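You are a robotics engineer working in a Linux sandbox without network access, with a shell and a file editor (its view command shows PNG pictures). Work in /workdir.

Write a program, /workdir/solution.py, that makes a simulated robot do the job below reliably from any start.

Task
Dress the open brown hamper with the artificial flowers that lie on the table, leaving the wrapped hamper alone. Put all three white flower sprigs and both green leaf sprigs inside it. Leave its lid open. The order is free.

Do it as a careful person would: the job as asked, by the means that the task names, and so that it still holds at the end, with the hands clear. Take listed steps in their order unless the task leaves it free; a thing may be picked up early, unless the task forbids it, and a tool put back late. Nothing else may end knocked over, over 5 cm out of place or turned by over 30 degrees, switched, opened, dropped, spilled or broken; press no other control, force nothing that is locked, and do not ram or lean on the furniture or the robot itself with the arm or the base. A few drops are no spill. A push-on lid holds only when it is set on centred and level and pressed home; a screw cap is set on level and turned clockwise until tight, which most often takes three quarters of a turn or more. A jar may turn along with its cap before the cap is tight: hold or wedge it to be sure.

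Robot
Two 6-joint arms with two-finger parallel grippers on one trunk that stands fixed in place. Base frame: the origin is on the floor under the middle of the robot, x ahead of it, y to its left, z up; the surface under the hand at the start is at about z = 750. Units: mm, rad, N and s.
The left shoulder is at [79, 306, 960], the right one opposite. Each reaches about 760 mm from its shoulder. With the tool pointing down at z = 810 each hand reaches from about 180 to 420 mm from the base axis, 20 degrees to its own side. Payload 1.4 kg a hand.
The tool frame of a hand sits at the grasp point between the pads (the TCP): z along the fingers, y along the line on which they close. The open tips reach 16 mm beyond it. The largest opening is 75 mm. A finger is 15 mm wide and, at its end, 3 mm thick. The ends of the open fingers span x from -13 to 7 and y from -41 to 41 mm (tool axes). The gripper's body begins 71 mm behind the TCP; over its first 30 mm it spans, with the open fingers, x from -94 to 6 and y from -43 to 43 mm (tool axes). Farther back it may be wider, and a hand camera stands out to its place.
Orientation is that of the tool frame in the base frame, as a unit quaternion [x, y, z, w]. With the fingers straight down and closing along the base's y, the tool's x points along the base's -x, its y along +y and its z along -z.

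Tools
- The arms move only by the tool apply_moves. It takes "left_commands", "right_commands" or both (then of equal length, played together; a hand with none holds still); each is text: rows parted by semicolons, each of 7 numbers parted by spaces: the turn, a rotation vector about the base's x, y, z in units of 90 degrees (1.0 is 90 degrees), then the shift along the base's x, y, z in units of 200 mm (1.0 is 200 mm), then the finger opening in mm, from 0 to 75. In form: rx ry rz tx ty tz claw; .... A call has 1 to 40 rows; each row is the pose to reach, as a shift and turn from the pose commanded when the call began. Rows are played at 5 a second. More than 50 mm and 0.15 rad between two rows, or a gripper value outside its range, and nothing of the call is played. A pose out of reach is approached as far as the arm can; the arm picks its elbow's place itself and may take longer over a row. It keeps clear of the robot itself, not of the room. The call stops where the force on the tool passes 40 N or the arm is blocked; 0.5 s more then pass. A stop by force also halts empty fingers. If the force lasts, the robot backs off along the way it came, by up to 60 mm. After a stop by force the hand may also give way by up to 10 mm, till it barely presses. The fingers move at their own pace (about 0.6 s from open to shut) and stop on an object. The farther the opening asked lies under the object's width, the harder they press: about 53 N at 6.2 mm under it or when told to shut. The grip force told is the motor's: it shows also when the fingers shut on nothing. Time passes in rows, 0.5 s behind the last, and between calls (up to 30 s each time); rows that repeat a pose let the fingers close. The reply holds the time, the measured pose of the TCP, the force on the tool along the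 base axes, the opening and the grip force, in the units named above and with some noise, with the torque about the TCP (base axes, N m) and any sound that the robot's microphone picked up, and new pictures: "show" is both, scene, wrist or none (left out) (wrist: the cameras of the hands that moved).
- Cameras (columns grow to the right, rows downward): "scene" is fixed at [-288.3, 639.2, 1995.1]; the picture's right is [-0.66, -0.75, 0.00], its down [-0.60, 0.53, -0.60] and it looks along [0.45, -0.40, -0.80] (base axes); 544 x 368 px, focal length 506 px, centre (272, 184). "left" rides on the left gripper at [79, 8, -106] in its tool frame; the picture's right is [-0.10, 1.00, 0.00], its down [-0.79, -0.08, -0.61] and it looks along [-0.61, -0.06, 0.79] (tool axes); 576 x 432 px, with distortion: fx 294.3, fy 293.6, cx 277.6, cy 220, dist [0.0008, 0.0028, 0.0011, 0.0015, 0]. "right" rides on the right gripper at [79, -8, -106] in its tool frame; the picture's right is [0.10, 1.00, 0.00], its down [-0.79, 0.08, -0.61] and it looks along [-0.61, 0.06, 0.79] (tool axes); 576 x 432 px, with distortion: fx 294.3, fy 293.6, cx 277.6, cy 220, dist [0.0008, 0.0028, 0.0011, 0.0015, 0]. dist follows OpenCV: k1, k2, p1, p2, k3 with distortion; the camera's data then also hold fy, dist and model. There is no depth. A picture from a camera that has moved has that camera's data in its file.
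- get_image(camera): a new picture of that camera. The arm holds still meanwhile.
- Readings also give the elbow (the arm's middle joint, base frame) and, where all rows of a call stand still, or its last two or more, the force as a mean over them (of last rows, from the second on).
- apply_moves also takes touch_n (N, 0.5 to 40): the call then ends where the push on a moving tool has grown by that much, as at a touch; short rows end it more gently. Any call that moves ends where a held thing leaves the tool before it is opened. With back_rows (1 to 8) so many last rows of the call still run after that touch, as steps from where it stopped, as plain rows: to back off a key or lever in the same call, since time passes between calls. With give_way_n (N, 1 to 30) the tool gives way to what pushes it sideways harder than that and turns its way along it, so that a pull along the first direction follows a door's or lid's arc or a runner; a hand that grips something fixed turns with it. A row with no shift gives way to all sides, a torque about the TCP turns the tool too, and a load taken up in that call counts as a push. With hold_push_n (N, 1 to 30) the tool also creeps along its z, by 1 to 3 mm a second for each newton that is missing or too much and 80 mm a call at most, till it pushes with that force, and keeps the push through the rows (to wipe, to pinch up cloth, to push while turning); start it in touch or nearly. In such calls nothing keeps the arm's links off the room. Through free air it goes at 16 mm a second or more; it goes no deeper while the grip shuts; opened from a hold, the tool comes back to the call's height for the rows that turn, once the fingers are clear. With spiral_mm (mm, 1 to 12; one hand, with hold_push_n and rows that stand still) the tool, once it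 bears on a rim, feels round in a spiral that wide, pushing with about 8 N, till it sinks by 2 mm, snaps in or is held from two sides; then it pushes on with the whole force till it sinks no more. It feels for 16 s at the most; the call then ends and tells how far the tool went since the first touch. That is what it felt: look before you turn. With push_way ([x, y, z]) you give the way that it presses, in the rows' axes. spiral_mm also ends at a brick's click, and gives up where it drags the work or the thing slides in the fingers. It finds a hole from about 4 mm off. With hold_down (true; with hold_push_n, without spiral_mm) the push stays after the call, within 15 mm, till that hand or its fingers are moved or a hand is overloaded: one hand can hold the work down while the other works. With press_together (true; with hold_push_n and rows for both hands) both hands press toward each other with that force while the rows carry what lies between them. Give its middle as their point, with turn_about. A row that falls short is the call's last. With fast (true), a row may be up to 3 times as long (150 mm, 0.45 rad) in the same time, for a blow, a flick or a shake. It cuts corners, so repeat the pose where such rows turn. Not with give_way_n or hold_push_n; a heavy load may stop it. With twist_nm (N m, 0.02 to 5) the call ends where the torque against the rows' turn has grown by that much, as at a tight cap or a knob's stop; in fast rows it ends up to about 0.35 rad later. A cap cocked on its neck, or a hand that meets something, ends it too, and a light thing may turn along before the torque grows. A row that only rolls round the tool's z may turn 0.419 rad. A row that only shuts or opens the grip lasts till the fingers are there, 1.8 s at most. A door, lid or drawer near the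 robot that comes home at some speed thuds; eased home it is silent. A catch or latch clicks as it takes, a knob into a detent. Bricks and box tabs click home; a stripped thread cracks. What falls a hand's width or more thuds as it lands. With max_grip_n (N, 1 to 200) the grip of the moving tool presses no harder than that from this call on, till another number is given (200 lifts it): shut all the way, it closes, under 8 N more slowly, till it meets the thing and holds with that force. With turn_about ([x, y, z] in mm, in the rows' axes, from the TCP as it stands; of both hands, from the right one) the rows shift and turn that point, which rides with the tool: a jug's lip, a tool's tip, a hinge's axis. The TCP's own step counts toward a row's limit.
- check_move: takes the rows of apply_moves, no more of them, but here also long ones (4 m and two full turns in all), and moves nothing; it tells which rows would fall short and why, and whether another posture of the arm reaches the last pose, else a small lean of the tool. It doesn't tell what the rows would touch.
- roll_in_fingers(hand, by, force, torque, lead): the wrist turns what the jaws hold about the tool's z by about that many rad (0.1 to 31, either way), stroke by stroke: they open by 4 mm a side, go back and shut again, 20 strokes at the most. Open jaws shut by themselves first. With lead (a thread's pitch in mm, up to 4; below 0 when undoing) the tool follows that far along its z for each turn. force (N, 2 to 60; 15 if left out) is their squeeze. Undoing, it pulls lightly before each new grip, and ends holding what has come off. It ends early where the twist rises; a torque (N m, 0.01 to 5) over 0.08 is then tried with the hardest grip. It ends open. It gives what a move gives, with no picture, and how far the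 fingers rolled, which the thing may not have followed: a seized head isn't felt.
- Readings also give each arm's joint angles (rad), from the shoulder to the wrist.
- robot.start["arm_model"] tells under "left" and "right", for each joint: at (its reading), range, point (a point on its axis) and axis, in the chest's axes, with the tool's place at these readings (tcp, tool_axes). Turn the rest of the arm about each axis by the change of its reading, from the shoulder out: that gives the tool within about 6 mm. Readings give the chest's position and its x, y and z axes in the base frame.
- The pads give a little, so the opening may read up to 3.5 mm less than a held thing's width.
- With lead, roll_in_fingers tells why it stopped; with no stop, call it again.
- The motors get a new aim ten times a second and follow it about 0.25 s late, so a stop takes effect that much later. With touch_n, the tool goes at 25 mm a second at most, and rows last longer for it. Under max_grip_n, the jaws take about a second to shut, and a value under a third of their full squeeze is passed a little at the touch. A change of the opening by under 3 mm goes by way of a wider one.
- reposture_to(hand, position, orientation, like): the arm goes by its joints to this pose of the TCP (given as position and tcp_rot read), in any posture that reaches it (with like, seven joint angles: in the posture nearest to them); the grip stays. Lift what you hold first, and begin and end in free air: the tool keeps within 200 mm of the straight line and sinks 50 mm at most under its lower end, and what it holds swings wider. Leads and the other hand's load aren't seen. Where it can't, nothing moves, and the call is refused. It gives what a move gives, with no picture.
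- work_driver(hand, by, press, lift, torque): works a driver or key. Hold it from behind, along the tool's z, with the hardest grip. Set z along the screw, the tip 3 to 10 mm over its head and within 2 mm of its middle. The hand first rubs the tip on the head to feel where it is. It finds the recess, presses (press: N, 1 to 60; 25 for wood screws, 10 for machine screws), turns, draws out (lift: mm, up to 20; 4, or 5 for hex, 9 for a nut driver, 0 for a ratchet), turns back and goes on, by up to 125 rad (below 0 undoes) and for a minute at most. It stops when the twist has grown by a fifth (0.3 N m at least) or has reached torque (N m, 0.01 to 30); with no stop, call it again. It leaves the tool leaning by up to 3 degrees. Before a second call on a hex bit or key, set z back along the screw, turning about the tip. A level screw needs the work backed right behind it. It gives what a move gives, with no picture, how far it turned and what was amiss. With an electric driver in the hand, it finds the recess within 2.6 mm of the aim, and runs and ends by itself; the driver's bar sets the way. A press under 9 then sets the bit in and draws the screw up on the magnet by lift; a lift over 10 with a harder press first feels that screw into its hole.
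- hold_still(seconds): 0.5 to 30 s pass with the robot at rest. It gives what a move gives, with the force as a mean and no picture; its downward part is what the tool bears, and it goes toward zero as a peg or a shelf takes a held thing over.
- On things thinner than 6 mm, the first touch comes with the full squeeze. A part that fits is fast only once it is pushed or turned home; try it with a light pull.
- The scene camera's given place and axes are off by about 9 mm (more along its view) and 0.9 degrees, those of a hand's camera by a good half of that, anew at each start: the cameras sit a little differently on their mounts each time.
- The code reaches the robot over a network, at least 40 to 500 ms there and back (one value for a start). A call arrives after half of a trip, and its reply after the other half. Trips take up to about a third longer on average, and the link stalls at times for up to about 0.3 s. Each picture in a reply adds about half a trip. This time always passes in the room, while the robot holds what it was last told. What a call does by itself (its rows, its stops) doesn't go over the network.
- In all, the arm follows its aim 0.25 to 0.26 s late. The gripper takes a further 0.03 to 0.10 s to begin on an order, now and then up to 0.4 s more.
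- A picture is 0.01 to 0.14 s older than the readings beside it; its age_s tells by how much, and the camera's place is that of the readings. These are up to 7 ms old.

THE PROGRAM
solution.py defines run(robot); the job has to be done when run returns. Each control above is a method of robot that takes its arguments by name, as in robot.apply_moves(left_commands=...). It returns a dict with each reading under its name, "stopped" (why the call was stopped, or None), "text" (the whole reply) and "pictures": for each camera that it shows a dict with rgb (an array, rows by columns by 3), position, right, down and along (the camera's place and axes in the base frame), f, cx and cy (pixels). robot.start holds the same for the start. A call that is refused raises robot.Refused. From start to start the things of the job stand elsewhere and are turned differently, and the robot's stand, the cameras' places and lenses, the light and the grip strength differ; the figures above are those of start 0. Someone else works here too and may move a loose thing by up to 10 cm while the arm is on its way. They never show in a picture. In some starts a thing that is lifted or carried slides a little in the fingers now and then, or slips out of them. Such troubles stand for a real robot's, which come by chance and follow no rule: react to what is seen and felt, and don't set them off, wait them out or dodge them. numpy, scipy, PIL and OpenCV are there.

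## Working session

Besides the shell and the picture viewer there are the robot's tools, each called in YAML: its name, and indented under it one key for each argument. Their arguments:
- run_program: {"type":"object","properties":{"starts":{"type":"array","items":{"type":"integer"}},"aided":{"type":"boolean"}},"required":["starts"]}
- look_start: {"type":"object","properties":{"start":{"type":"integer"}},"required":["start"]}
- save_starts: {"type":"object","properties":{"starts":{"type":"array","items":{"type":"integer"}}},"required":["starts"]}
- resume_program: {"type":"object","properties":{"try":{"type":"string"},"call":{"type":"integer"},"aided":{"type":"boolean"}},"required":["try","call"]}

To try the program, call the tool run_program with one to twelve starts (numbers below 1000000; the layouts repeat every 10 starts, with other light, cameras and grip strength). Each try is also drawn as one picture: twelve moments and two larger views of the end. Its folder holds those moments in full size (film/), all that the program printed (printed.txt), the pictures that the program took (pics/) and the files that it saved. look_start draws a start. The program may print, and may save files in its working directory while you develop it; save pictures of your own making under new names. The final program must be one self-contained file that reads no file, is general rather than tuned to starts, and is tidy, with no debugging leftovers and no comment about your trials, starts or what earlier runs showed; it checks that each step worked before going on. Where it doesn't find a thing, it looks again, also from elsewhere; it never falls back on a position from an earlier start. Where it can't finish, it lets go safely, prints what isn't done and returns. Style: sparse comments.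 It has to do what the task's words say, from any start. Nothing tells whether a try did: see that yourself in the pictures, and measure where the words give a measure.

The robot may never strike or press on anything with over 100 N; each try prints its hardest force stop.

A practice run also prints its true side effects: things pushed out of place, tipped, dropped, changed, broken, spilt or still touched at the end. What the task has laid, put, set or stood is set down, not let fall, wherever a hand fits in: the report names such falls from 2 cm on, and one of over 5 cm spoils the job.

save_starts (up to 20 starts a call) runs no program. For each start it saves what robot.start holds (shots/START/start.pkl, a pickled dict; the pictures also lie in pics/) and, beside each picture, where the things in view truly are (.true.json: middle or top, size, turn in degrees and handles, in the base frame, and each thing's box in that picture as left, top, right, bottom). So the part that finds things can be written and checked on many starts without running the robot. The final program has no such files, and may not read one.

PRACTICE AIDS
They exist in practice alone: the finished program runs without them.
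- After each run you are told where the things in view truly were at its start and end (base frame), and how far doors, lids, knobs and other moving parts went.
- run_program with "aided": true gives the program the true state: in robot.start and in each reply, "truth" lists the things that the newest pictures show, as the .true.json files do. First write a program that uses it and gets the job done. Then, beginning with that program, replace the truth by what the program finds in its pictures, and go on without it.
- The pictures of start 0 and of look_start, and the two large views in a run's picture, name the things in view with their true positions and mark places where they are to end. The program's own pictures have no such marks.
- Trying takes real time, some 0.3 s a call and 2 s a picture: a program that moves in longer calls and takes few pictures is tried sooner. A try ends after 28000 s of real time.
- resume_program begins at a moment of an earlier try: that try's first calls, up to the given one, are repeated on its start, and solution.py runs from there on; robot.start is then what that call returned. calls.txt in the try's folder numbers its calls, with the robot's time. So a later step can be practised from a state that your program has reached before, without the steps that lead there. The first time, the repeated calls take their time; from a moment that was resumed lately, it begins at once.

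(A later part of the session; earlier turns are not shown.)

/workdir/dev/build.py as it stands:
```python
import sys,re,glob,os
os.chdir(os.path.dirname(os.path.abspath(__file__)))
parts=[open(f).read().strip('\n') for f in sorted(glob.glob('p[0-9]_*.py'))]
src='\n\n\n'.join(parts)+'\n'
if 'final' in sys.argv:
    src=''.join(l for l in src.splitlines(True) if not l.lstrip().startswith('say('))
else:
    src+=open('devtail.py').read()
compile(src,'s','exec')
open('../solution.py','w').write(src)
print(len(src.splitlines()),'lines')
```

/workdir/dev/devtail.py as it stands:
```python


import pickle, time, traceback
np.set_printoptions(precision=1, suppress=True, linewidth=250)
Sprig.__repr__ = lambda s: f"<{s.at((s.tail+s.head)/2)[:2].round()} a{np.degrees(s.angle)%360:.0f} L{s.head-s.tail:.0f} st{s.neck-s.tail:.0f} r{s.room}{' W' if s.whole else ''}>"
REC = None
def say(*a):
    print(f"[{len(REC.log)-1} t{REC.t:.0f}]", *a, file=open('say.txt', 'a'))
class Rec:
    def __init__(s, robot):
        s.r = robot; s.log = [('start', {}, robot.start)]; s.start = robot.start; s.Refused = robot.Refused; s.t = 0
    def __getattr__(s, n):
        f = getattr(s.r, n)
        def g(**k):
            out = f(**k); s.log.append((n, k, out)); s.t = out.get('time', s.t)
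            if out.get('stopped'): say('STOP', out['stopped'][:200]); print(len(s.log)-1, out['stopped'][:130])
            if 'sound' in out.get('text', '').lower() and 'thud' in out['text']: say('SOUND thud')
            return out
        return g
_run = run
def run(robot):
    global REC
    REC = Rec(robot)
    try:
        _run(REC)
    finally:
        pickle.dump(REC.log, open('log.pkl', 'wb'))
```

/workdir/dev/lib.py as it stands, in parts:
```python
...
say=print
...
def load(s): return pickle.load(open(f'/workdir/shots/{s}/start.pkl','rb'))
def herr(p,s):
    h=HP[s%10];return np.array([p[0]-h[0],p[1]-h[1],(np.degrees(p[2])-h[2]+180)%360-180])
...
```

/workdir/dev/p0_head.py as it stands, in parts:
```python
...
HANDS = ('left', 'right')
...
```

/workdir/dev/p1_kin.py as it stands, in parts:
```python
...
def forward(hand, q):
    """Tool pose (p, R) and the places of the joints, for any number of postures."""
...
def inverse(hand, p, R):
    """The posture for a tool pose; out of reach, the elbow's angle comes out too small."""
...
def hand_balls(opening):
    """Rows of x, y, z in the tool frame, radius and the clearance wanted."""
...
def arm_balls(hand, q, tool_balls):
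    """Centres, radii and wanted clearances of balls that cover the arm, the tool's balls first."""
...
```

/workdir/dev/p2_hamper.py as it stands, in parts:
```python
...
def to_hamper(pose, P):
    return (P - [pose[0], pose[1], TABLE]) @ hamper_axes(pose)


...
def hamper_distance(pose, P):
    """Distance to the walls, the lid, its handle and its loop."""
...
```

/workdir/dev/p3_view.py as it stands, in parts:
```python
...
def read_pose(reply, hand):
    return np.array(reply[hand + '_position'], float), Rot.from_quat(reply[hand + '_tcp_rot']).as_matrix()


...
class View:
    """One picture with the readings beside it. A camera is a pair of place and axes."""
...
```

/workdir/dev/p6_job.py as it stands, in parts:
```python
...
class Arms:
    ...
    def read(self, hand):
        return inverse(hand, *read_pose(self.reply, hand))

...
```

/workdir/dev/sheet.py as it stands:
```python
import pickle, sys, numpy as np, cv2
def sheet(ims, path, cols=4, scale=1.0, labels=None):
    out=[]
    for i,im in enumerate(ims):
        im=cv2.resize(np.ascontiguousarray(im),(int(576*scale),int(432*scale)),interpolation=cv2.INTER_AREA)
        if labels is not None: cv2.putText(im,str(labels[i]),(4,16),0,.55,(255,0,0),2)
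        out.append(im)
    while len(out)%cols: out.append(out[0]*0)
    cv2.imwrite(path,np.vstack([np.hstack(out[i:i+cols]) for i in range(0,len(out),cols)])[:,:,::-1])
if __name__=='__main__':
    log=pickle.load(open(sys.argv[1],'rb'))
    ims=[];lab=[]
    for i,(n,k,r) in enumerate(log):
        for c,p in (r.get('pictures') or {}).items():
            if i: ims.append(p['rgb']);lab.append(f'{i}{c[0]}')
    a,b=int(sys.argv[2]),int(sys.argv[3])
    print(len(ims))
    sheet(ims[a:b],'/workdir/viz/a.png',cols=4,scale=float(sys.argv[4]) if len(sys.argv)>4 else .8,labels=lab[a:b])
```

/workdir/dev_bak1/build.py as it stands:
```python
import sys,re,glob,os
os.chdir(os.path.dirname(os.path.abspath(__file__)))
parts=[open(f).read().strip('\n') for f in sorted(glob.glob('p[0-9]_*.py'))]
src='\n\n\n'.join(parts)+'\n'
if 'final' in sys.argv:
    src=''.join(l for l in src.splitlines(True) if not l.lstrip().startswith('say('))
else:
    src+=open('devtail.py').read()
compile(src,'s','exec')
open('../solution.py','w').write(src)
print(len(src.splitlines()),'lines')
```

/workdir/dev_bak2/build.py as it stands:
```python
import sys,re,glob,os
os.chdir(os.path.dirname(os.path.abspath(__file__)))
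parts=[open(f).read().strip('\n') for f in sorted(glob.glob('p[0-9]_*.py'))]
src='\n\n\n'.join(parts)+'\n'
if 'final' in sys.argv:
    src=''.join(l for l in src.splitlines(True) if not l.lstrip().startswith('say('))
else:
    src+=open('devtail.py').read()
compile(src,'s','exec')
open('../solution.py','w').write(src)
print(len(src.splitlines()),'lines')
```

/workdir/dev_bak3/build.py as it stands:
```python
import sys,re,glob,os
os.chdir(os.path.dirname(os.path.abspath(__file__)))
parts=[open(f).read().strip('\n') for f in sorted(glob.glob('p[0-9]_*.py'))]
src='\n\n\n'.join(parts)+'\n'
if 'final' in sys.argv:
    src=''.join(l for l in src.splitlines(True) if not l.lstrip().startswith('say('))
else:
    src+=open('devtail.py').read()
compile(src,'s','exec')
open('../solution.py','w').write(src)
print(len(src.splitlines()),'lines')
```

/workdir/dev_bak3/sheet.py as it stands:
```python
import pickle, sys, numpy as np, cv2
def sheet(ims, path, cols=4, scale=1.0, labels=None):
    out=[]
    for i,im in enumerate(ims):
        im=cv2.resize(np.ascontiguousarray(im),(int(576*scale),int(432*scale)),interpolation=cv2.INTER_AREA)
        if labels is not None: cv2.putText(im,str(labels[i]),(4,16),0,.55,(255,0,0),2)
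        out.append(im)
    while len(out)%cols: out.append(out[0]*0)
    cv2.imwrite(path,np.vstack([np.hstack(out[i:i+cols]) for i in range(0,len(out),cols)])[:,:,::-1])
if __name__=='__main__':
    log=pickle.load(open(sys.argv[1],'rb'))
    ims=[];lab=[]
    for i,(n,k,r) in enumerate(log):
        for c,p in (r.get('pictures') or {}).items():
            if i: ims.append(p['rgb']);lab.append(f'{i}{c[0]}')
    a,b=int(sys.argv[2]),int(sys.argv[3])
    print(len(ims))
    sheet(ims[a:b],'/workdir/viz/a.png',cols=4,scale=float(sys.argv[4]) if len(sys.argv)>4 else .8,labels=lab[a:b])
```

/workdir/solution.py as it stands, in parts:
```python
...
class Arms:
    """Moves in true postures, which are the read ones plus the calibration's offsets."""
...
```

View /workdir/runs/024_start21423/film.png

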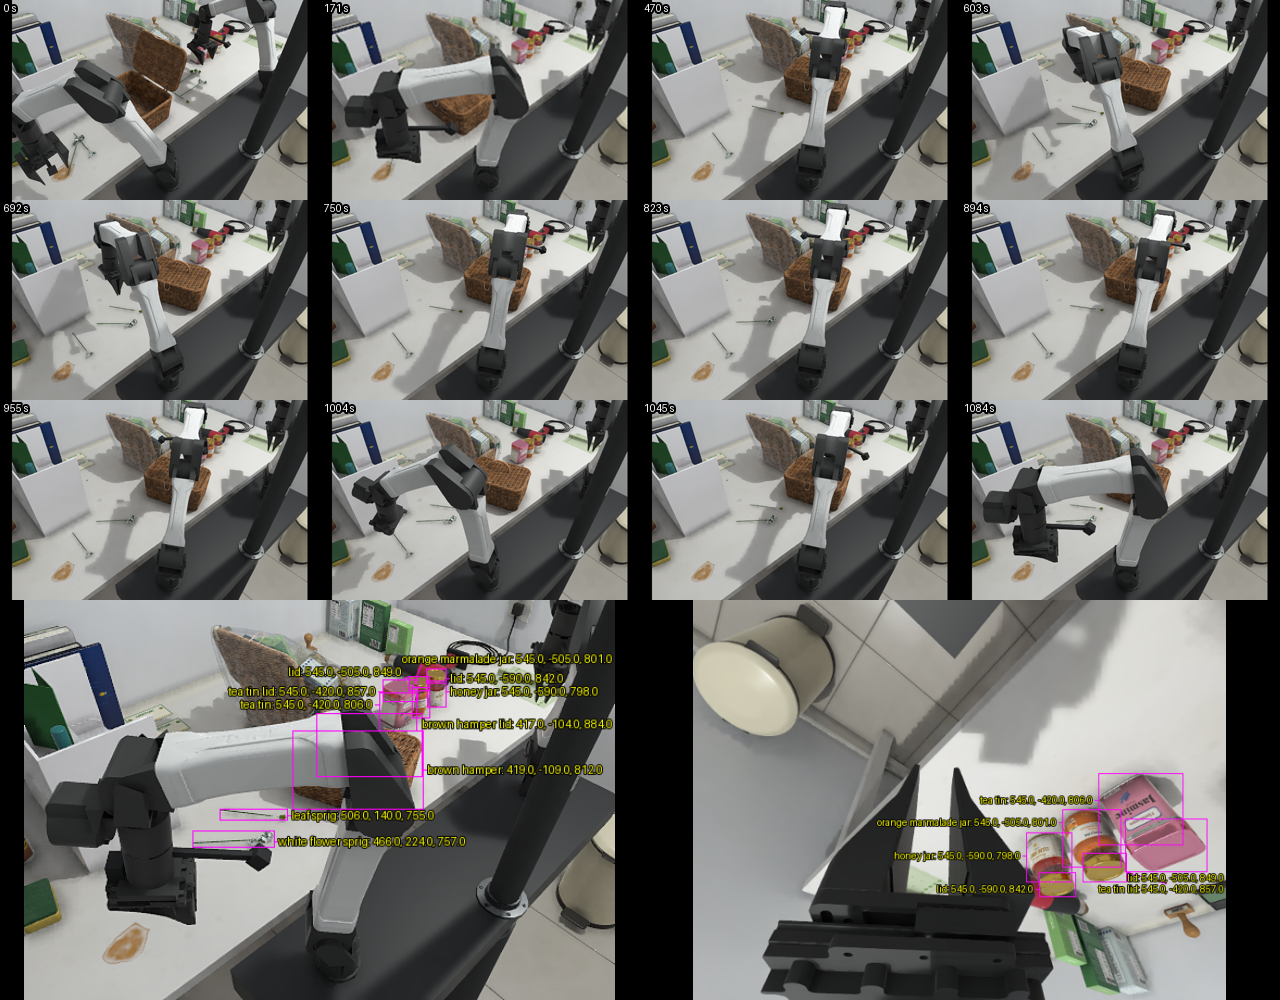

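```bash
cd /workdir/runs/024_start21423; head -80 calls.txt | tr '\n' ';' | sed 's/ s apply_moves//g'; echo; ls pics | grep png | head -60 | tr '\n' ' '; cat pics/004_*.json | head -c 900
```

```text
1 7.2;2 12.7;3 18.6;4 25.4;5 28.4;6 31.0;7 31.9;8 33.6;9 36.1;10 43.2;11 49.2;12 53.1;13 55.2;14 56.0;15 57.7;16 60.8;17 67.5;18 73.2;19 79.6;20 82.7;21 85.2;22 86.1;23 87.6;24 90.0;25 97.0;26 103.0;27 106.6;28 108.6;29 109.5;30 111.4;31 114.4;32 121.3;33 127.1;34 132.0;35 136.4;36 140.7;37 147.8;38 151.7;39 157.6;40 164.9;41 170.5;42 175.1;43 179.0;44 188.5;45 192.4;46 198.5;47 204.2;48 206.9;49 209.4;50 210.3;51 211.8;52 214.4;53 219.5;54 223.4;55 227.3;56 229.4;57 233.4;58 238.4;59 242.8;60 246.5;61 251.2;62 255.8;63 260.3;64 262.1;65 263.0;66 264.4;67 266.3;68 271.8;69 276.3;70 283.9;71 288.1;72 300.0;73 302.9;74 305.5;75 306.4;76 307.8;77 310.5;78 317.3;79 322.9;80 326.9;
000_left.png 000_right.png 000_scene.png 003_right.png 003_scene.png 004_right.png 004_scene.png 005_right.png 005_scene.png 006_right.png 015_right.png 015_scene.png 021_right.png 025_right.png 025_scene.png 026_right.png 026_scene.png 027_right.png 035_right.png 035_scene.png 041_right.png 049_left.png 049_scene.png 051_left.png 051_scene.png 052_left.png 052_scene.png 057_right.png 057_scene.png 063_left.png 063_scene.png 064_left.png 071_left.png 071_scene.png 074_left.png 074_scene.png 088_left.png 088_scene.png 090_left.png 090_scene.png 091_left.png 091_scene.png 092_left.png 099_left.png 099_scene.png 102_left.png 102_scene.png 103_left.png 103_scene.png 107_left.png 107_scene.png 108_left.png 108_scene.png 109_left.png 116_left.png 116_scene.png 119_left.png 119_scene.png 120_left.png 120_scene.png {"position": [275.8, -209.5, 1027.5], "right": [0.0151, 0.9944, 0.1047], "down": [0.6362, -0.0903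, 0.7662], "along": [0.7713, 0.055, -0.634], "f": 294.3, "cx": 277.6, "cy": 220.0, "fy": 293.6, "dist": [0.0008, 0.0028, 0.0011, 0.0015, 0], "model": "radial", "age_s": 0.024}{"position": [-194.4, 592.3, 1555.2], "right": [-0.6804, -0.7329, 0.0], "down": [-0.4919, 0.4567, -0.7413], "along": [0.5433, -0.5043, -0.6712], "f": 448.0, "cx": 272.0, "cy": 184.0, "age_s": 0.041}
```

```bash
cd /workdir/runs/024_start21423; python3 - <<'EOF'
import cv2,numpy as np
N=['000_scene','000_left','000_right','003_right','035_scene','041_right','049_scene','049_left','051_scene','051_left','052_scene','052_left']
ims=[]
for n in N:
    im=cv2.resize(cv2.imread(f'pics/{n}.png'),(440,320),interpolation=cv2.INTER_AREA); cv2.putText(im,n,(5,20),0,.6,(0,255,255),2); ims.append(im)
cv2.imwrite('/workdir/viz/a.png',np.vstack([np.hstack(ims[i:i+4]) for i in range(0,len(ims),4)]))
EOF
for n in 000_left 041_right 049_left 051_left 052_left 057_right; do head -c 150 pics/$n.json; echo; done
```

```text
{"position": [221.1, 571.7, 993.3], "right": [0.0954, 0.9953, 0.0185], "down": [0.7811, -0.0864, 0.6185], "along": [0.6172, -0.0446, -0.7855], "f": 29
{"position": [510.5, 67.6, 1044.8], "right": [-0.2847, -0.907, -0.3102], "down": [-0.915, 0.1607, 0.3701], "along": [-0.2858, 0.3893, -0.8757], "f": 2
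{"position": [363.6, -89.7, 1001.9], "right": [0.4679, -0.7717, 0.4308], "down": [-0.8777, -0.4627, 0.1243], "along": [0.1034, -0.4363, -0.8939], "f":
{"position": [192.3, -56.6, 1092.7], "right": [-0.41, 0.832, -0.3738], "down": [0.1113, 0.4524, 0.8848], "along": [0.9052, 0.3212, -0.2782], "f": 294.
{"position": [233.0, -129.0, 908.9], "right": [0.0783, 0.9969, 0.0055], "down": [0.3023, -0.029, 0.9528], "along": [0.95, -0.0729, -0.3036], "f": 294.
{"position": [348.0, -187.9, 1035.7], "right": [0.8994, 0.302, 0.3161], "down": [0.254, -0.9495, 0.1845], "along": [0.3558, -0.0857, -0.9306], "f": 29
```

View /workdir/viz/a.png

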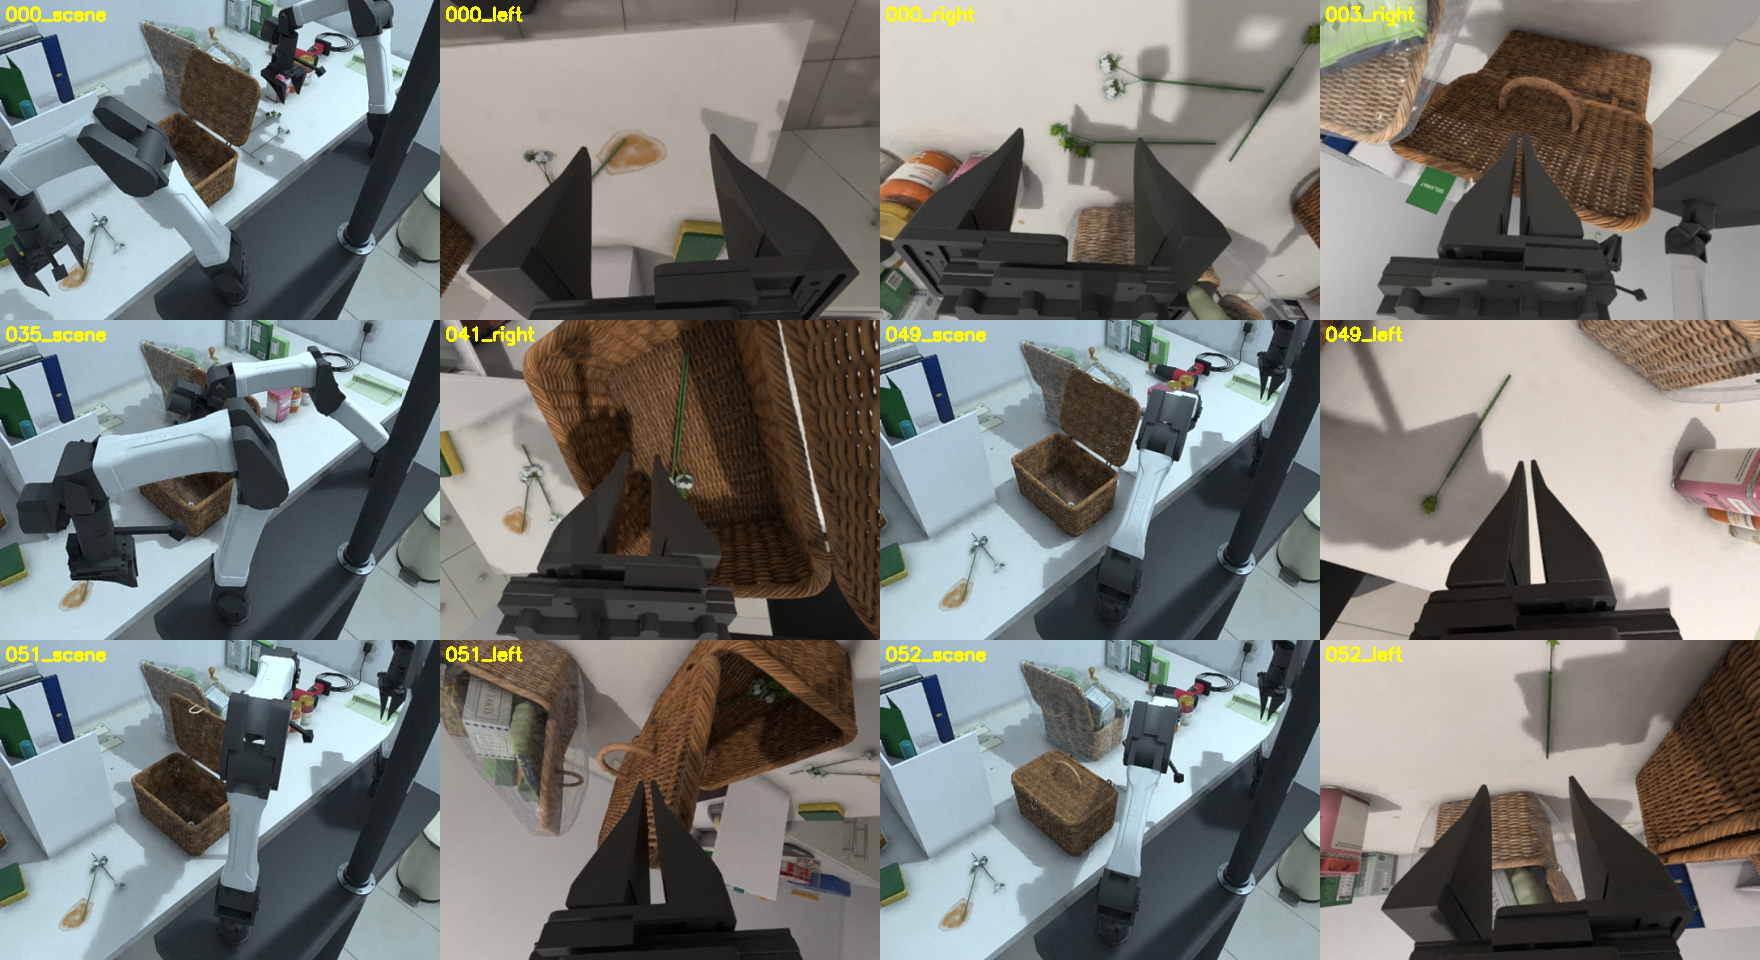

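```bash
cd /workdir/dev; export OMP_NUM_THREADS=1; cat > post.py <<'EOF'
from lib import *
d='/workdir/runs/024_start21423/pics/'
S=load(3); V={h:View(S,h) for h in HANDS}
def posture(n):
    h=n.split('_')[1]; j=json.load(open(d+n+'.json')); Rc=np.stack([j[k] for k in('right','down','along')],1)
    R=Rot.from_matrix(Rc@V[h].mount[1].T).as_matrix(); p=np.array(j['position'])-R@V[h].mount[0]
    return h,inverse(h,p,R)
pose=np.array([453,121,np.radians(93)])
for n in('003_right','049_left','051_left','052_left'):
    h,q=posture(n); C,r,w=arm_balls(h,q,hand_balls(4)); g=hamper_distance(pose,C)-r; i=np.argsort(g)[:3]
    print(n,'q',np.degrees(q).round(),'tcp',forward(h,q)['p'],[(int(k),C[k].round(),round(g[k])) for k in i])
h,a=posture('049_left'); b=posture('051_left')[1]
for t in np.linspace(0,1,11):
    C,r,w=arm_balls(h,a+t*(b-a),hand_balls(4)); g=hamper_distance(pose,C)-r; k=np.argmin(g); print('%.1f'%t,k,C[k].round(),round(g[k]),end=' | ')
EOF
python3 post.py; python3 build.py
```

```text
003_right q [ 21.  11.  81.  59.  23. -65.] tcp [ 442.2 -122.5 1048.5] [(1, array([ 433., -118., 1066.]), 49), (10, array([ 440., -118., 1068.]), 50), (3, array([ 419., -110., 1099.]), 53)]
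049_left q [-68.  53.  63.  44.  33.  75.] tcp [ 378.7 -146.6  882.6] [(24, array([ 358.,  -80., 1006.]), 18), (23, array([344., -97., 995.]), 49), (22, array([ 330., -115.,  984.]), 68)]
051_left q [-59.   7.  86.  62.  33. -90.] tcp [ 312.7  -15.  1054.3] [(9, array([ 320.,  -15., 1050.]), 16), (0, array([ 318.,  -12., 1048.]), 18), (10, array([ 314.,   -9., 1074.]), 23)]
052_left q [-61.  49.  63.  47.  28. -57.] tcp [ 358.8 -139.1  866.9] [(8, array([ 382., -100.,  977.]), 20), (5, array([ 390., -122.,  965.]), 30), (27, array([ 288., -109., 1098.]), 30)]
0.0 24 [ 358.  -80. 1006.] 18 | 0.1 24 [ 337.  -43. 1013.] -19 | 0.2 24 [ 310.  -16. 1016.] -6 | 0.3 6 [ 335.  -87. 1021.] 25 | 0.4 6 [ 324.  -62. 1036.] -3 | 0.5 6 [ 311.  -41. 1048.] -6 | 0.6 2 [ 313.  -48. 1020.] -6 | 0.7 1 [ 324.  -43. 1021.] -17 | 0.8 10 [ 319.  -38. 1038.] -14 | 0.9 9 [ 321.  -28. 1031.] -2 | 1.0 9 [ 320.  -15. 1050.] 16 | 1451 lines
```

View /workdir/runs/024_start21423/pics/051_left.png

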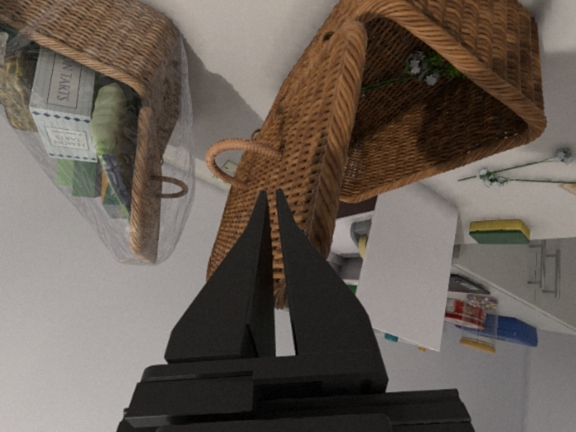

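```bash
cd /workdir/dev; python3 build.py; cat > stop40.py <<'EOF'
class Enough(BaseException): pass
_send = Arms.send
def _counted(self, *a, **k):
    if len(REC.log) > 40: raise Enough
    return _send(self, *a, **k)
Arms.send = _counted
_run3 = run
def run(robot):
    try: _run3(robot)
    except Enough: print('stopped for diagnosis')
EOF
cat stop40.py >> ../solution.py
```

```text
1451 lines
```

run_program:
  starts: [21423]
  aided: true

```text
start 21423: the program ran to its end; ended at 167 s after 40 calls; force stops 0; side effects: none; picture: runs/025_start21423/film.png
truly, at the start (base frame, mm): white flower sprig middle [428.0, 450.0, 757.0], turned 48.0 degrees; brown hamper middle [453.0, 121.0, 812.0], turned 93.0 degrees; white flower sprig middle [450.0, 402.0, 755.0], turned -90.0 degrees; white flower sprig middle [390.0, -202.0, 757.0], turned -3.0 degrees; leaf sprig middle [406.0, -100.0, 755.0], turned -90.0 degrees; leaf sprig middle [469.0, -239.0, 756.0], turned 4.0 degrees; tea tin lid middle [545.0, -420.0, 857.0], turned -90.0 degrees; tea tin middle [545.0, -420.0, 806.0], turned -90.0 degrees; lid middle [545.0, -505.0, 849.0], turned -90.0 degrees; large brocade gift tub middle [654.0, -258.0, 900.0], turned 7.0 degrees; orange marmalade jar middle [545.0, -505.0, 801.0], turned -90.0 degrees; lemon tart box middle [653.0, -204.0, 887.0], turned 5.0 degrees; sponge middle [570.0, 610.0, 766.0]; brown hamper lid middle [460.0, -13.0, 971.0], turned to 110.0 degrees (shut 0.0, open 110.0); prayer mat case middle [655.0, -111.0, 954.0], turned 21.0 degrees; lid middle [545.0, -590.0, 842.0], turned -90.0 degrees
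truly, at the end (base frame, mm): white flower sprig middle [428.0, 450.0, 757.0], turned 48.0 degrees; brown hamper middle [453.0, 121.0, 812.0], turned 93.0 degrees; white flower sprig middle [450.0, 402.0, 755.0], turned -90.0 degrees; leaf sprig middle [406.0, -100.0, 755.0], turned -90.0 degrees; leaf sprig middle [482.0, 125.0, 763.0], turned -112.0 degrees; brown hamper lid middle [460.0, -13.0, 971.0], turned to 110.0 degrees (shut 0.0, open 110.0); lemon tart box middle [653.0, -204.0, 887.0], turned 5.0 degrees; large brocade gift tub middle [654.0, -258.0, 900.0], turned 7.0 degrees; tea tin lid middle [545.0, -420.0, 857.0], turned -90.0 degrees; lid middle [545.0, -505.0, 849.0], turned -90.0 degrees; packed hamper lid middle [718.0, -60.0, 976.0], turned to 109.5 degrees (shut 0.0, open 110.0); shrink film middle [726.0, -161.0, 903.0]; tea tin middle [545.0, -420.0, 806.0], turned -90.0 degrees; lid middle [545.0, -590.0, 842.0], turned -90.0 degrees; orange marmalade jar middle [545.0, -505.0, 801.0], turned -90.0 degrees; honey jar middle [545.0, -590.0, 798.0], turned -90.0 degrees
truly, parts that move: brown hamper lid turns from 0 (shut) to 110 (open) degrees: 110 at the start, 110 to 110 on the way, 110 at the end; packed hamper lid turns from 0 (shut) to 110 (open) degrees: 109.5 at the start, 109.5 to 109.5 on the way, 109.5 at the end
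stopped for diagnosis
```

```bash
cd /workdir/runs/025_start21423; grep -vE "match|again|low |pressed|eased|grip |down |laid" say.txt | cut -c1-190 | sed 's/array//g'
```

```text
[0 t0] locate [448.4 118.9   1.7] 0.42435975931584835
[0 t0] found [<[401. 497.] a318 L86 st64 r22>]
[0 t0] found [<[ 470. -244.] a274 L210 st151 r22 W>, <[ 390. -206.] a269 L181 st133 r22 W>, <[ 400. -105.] a177 L180 st124 r22>]
[0 t0] look right gain 0.90 cost -17.6
[0 t0] path -0.00 -0.00 0.00
[1 t9] path 0.01 0.00 0.03
[2 t15] hamper [463.1 122.1  92.6] share 0.86 [([ 0.3,  0.1, -0.1,  0.3, -0.4, -1.7]), ([-0.5, -0.7, -0.5,  0.6, -0.5,  1.1])]
[2 t15] found []
[2 t15] look right gain 0.92 cost -17.9
[2 t15] path -0.00 -0.00 0.00
[3 t22] hamper [465.2 119.5  92.4] share 0.85 [([ 0.3,  0.1, -0.1,  0.3, -0.6, -1.8]), ([-0.4, -0.8, -0.6,  0.3, -0.4,  1.4])]
[3 t22] found [<[ 474. -252.] a274 L218 st157 r22 W>, <[ 394. -211.] a269 L180 st136 r22 W>, <[ 402. -110.] a179 L184 st123 r22>]
[3 t22] transfer right <[ 394. -211.] a269 L180 st136 r22 W> [52.1  0.5 -7.7  2.   1.4] cost 1.5 False 0
[3 t22] path -0.00 -0.00 0.00
[4 t30] hamper [466.1 119.   92.3] share 0.71 [([ 0.3,  0.1, -0.1,  0.3, -0.6, -1.8]), ([-0.5, -0.8, -0.6,  0.3, -0.4,  1.5])]
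[5 t34] hamper [466.1 119.   92.3] share 0.00 [([ 0.3,  0.1, -0.1,  0.3, -0.6, -1.8]), ([-0.5, -0.8, -0.6,  0.3, -0.4,  1.5])]
[9 t41] place [ 11.9   4.2 -23.3   0.6  -2.1 -15.2  10.6] cost 1.5 crowding 0.37
[9 t41] path 0.13 0.13 2.00
[12 t58] hamper [468.4 123.7  92.7] share 0.88 [([ 0.3,  0.1, -0.1,  0.1, -0.6, -2.1]), ([-0.8, -0. , -0.5, -0.2, -0.4,  1.4])]
[12 t58] place [ 12.3   4.2 -23.6   0.6  -2.3 -15.2   6.5] cost 1.3 crowding 0.37
[12 t58] path 0.13 0.00 0.00
[13 t61] hamper [468.9 124.1  92.7] share 0.93 [([ 0.3,  0.1, -0.1,  0.1, -0.6, -2.2]), ([-0.9, -0.1, -0.5, -0.2, -0.5,  1.4])]
[13 t61] place [ 12.5   4.2 -23.6   0.6  -2.3 -15.4   6.4] cost 1.3 crowding 0.37
[18 t73] look right gain 0.97 cost -18.3
[18 t73] path 0.37 0.37 1.02
[20 t86] hamper [469.4 123.6  92.6] share 0.85 [([ 0.3,  0.1, -0.1,  0.1, -0.6, -2.2]), ([-0.9, -0.1, -0.5, -0.2, -0.5,  1.4])]
[20 t86] found [<[ 462. -240.] a272 L214 st158 r22 W>, <[ 401. -101.] a178 L170 st126 r22 W>]
[20 t86] transfer right <[ 462. -240.] a272 L214 st158 r22 W> [ 62.9   0.5 -13.5  10.8   0. ] cost 4.0 False 1
[20 t86] path -0.00 -0.00 0.00
[21 t94] hamper [469.8 123.2  92.6] share 0.80 [([ 0.3,  0.1, -0.1,  0.1, -0.6, -2.2]), ([-1. , -0.1, -0.5, -0.2, -0.6,  1.4])]
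[22 t97] hamper [469.8 123.2  92.6] share 0.00 [([ 0.3,  0.1, -0.1,  0.1, -0.6, -2.2]), ([-1. , -0.1, -0.5, -0.2, -0.6,  1.4])]
[26 t105] place [-19.2  -6.5 -23.5   0.4  -1.8  -8.9   7.1] cost 1.3 crowding 0.39
[26 t105] path 0.32 0.32 9.70
[29 t120] hamper [471.8 123.2  92.3] share 0.86 [([ 0.4,  0.1, -0.1,  0.1, -0.6, -2.3]), ([-0.8,  0.2, -0.5, -0.5, -1.5,  1.6])]
[29 t120] place [-19.2  -7.1 -23.5   0.4  -2.3  -9.2   6.4] cost 1.3 crowding 0.38
[34 t132] look left gain 1.00 cost -19.1
[34 t132] path 0.21 0.21 0.20
[36 t145] path 0.00 0.00 1.00
[39 t159] hamper [472.4 122.   92.2] share 0.88 [([ 0.4,  0. , -0.1,  0.1, -0.7, -2.3]), ([-0.8,  0.2, -0.5, -0.5, -1.6,  1.6])]
[39 t159] found [<[ 395. -123.] a181 L181 st135 r22 W>]
[39 t159] transfer left <[ 395. -123.] a181 L181 st135 r22 W> [78.5  2.  29.9  7.1  8.4] cost 3.6 False 0
[39 t159] look left gain 0.87 cost -16.5
[39 t159] path 0.14 0.00 0.00
```

```bash
cd /workdir/dev; export OMP_NUM_THREADS=1
cat > innov.py <<'EOF'
from lib import *
import glob,re
first,later,absol=[],[],[]
for d in sorted(glob.glob('/workdir/runs/0*_start*')):
    if d[-11:]=='006_start27' or int(d.split('/')[-1][:3])<6 or d.split('/')[-1][:3] in('017','018'): continue
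    try: L=pickle.load(open(d+'/log.pkl','rb')); S=open(d+'/say.txt').read().splitlines()
    except Exception: continue
    prev=None; seen=set(); s=int(d.split('start')[1])
    for l in S:
        if '] locate' in l:
            v=[float(x) for x in re.findall(r'-?\d+\.?\d*',l.split('locate')[1])]; prev=None
        if '] hamper [' not in l: continue
        i=int(l[1:].split()[0]); v=np.array([float(x) for x in re.findall(r'-?\d+\.?\d*',l.split('hamper')[1])])
        st=dict(pose=v[:3]*[1,1,1/57.3],left=np.radians(v[4:10]),right=np.radians(v[10:16]))
        h=[h for h in HANDS if L[i][1].get(h+'_commands')][0]; q=inverse(h,*read_pose(L[i][2],h))
        if prev is not None:
            P=[to_hamper(a['pose'],arm_balls(h,q+a[h],hand_balls(4))[0][:25]) for a in(prev,st)]
            (later if h in seen else first).append(np.linalg.norm(P[0]-P[1],axis=1).max())
        seen.add(h); prev=st
    if prev: absol.append(np.linalg.norm(herr(prev['pose'],s)[:2]))
for n,a in(('first view of 2nd hand',first),('later',later),('absolute',absol)): print(n,len(a),np.percentile(a,[50,90,99,100]))
EOF
python3 innov.py; cd ../runs; python3 - <<'EOF'
import glob,cv2,numpy as np,os
ims=[]
for d in ('024_start20317','024_start22534'):
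    fs=sorted(f for f in glob.glob(d+'/pics/*.png') if 'scene' not in f); print(d,[os.path.basename(f)[:5] for f in fs])
    for k in (-3,-2,-1):
        im=cv2.imread(fs[k]); im=(255*(im/255.)**.75).astype(np.uint8)
        cv2.putText(im,d+' '+os.path.basename(fs[k]),(5,20),0,.6,(0,255,255),2); ims.append(im)
cv2.imwrite('/workdir/viz/a.png',np.vstack([np.hstack(ims[i:i+3]) for i in range(0,len(ims),3)]))
EOF
```

```text
024_start20317 ['000_l', '000_r', '004_r', '006_r', '007_r', '008_r', '016_r', '022_r', '027_l', '030_l', '033_l', '034_l', '038_l', '039_l', '040_l', '048_l', '054_l', '055_l', '056_l', '057_l', '064_l', '069_l', '073_r', '074_r', '075_r', '082_r', '087_r', '090_r', '091_r', '092_r', '099_r', '104_r', '108_l', '109_l', '110_l']
024_start22534 ['000_l', '000_r', '003_r', '004_r', '005_r', '006_r', '014_r', '020_r', '023_r', '026_r', '027_r', '033_r', '039_r', '041_r', '042_r', '043_r', '051_r', '052_r', '058_r', '064_l', '065_l', '066_l', '067_l', '074_l', '079_l', '082_l', '083_l', '084_l', '087_l', '089_l', '090_l', '091_l', '098_l', '103_l', '107_r', '110_l']Traceback (most recent call last):
  File "/workdir/dev/innov.py", line 15, in <module>
    h=[h for h in HANDS if L[i][1].get(h+'_commands')][0]; q=inverse(h,*read_pose(L[i][2],h))
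      ~~~~~~~~~~~~~~~~~~~~~~~~~~~~~~~~~~~~~~~~~~~~~~~~^^^
IndexError: list index out of range
```

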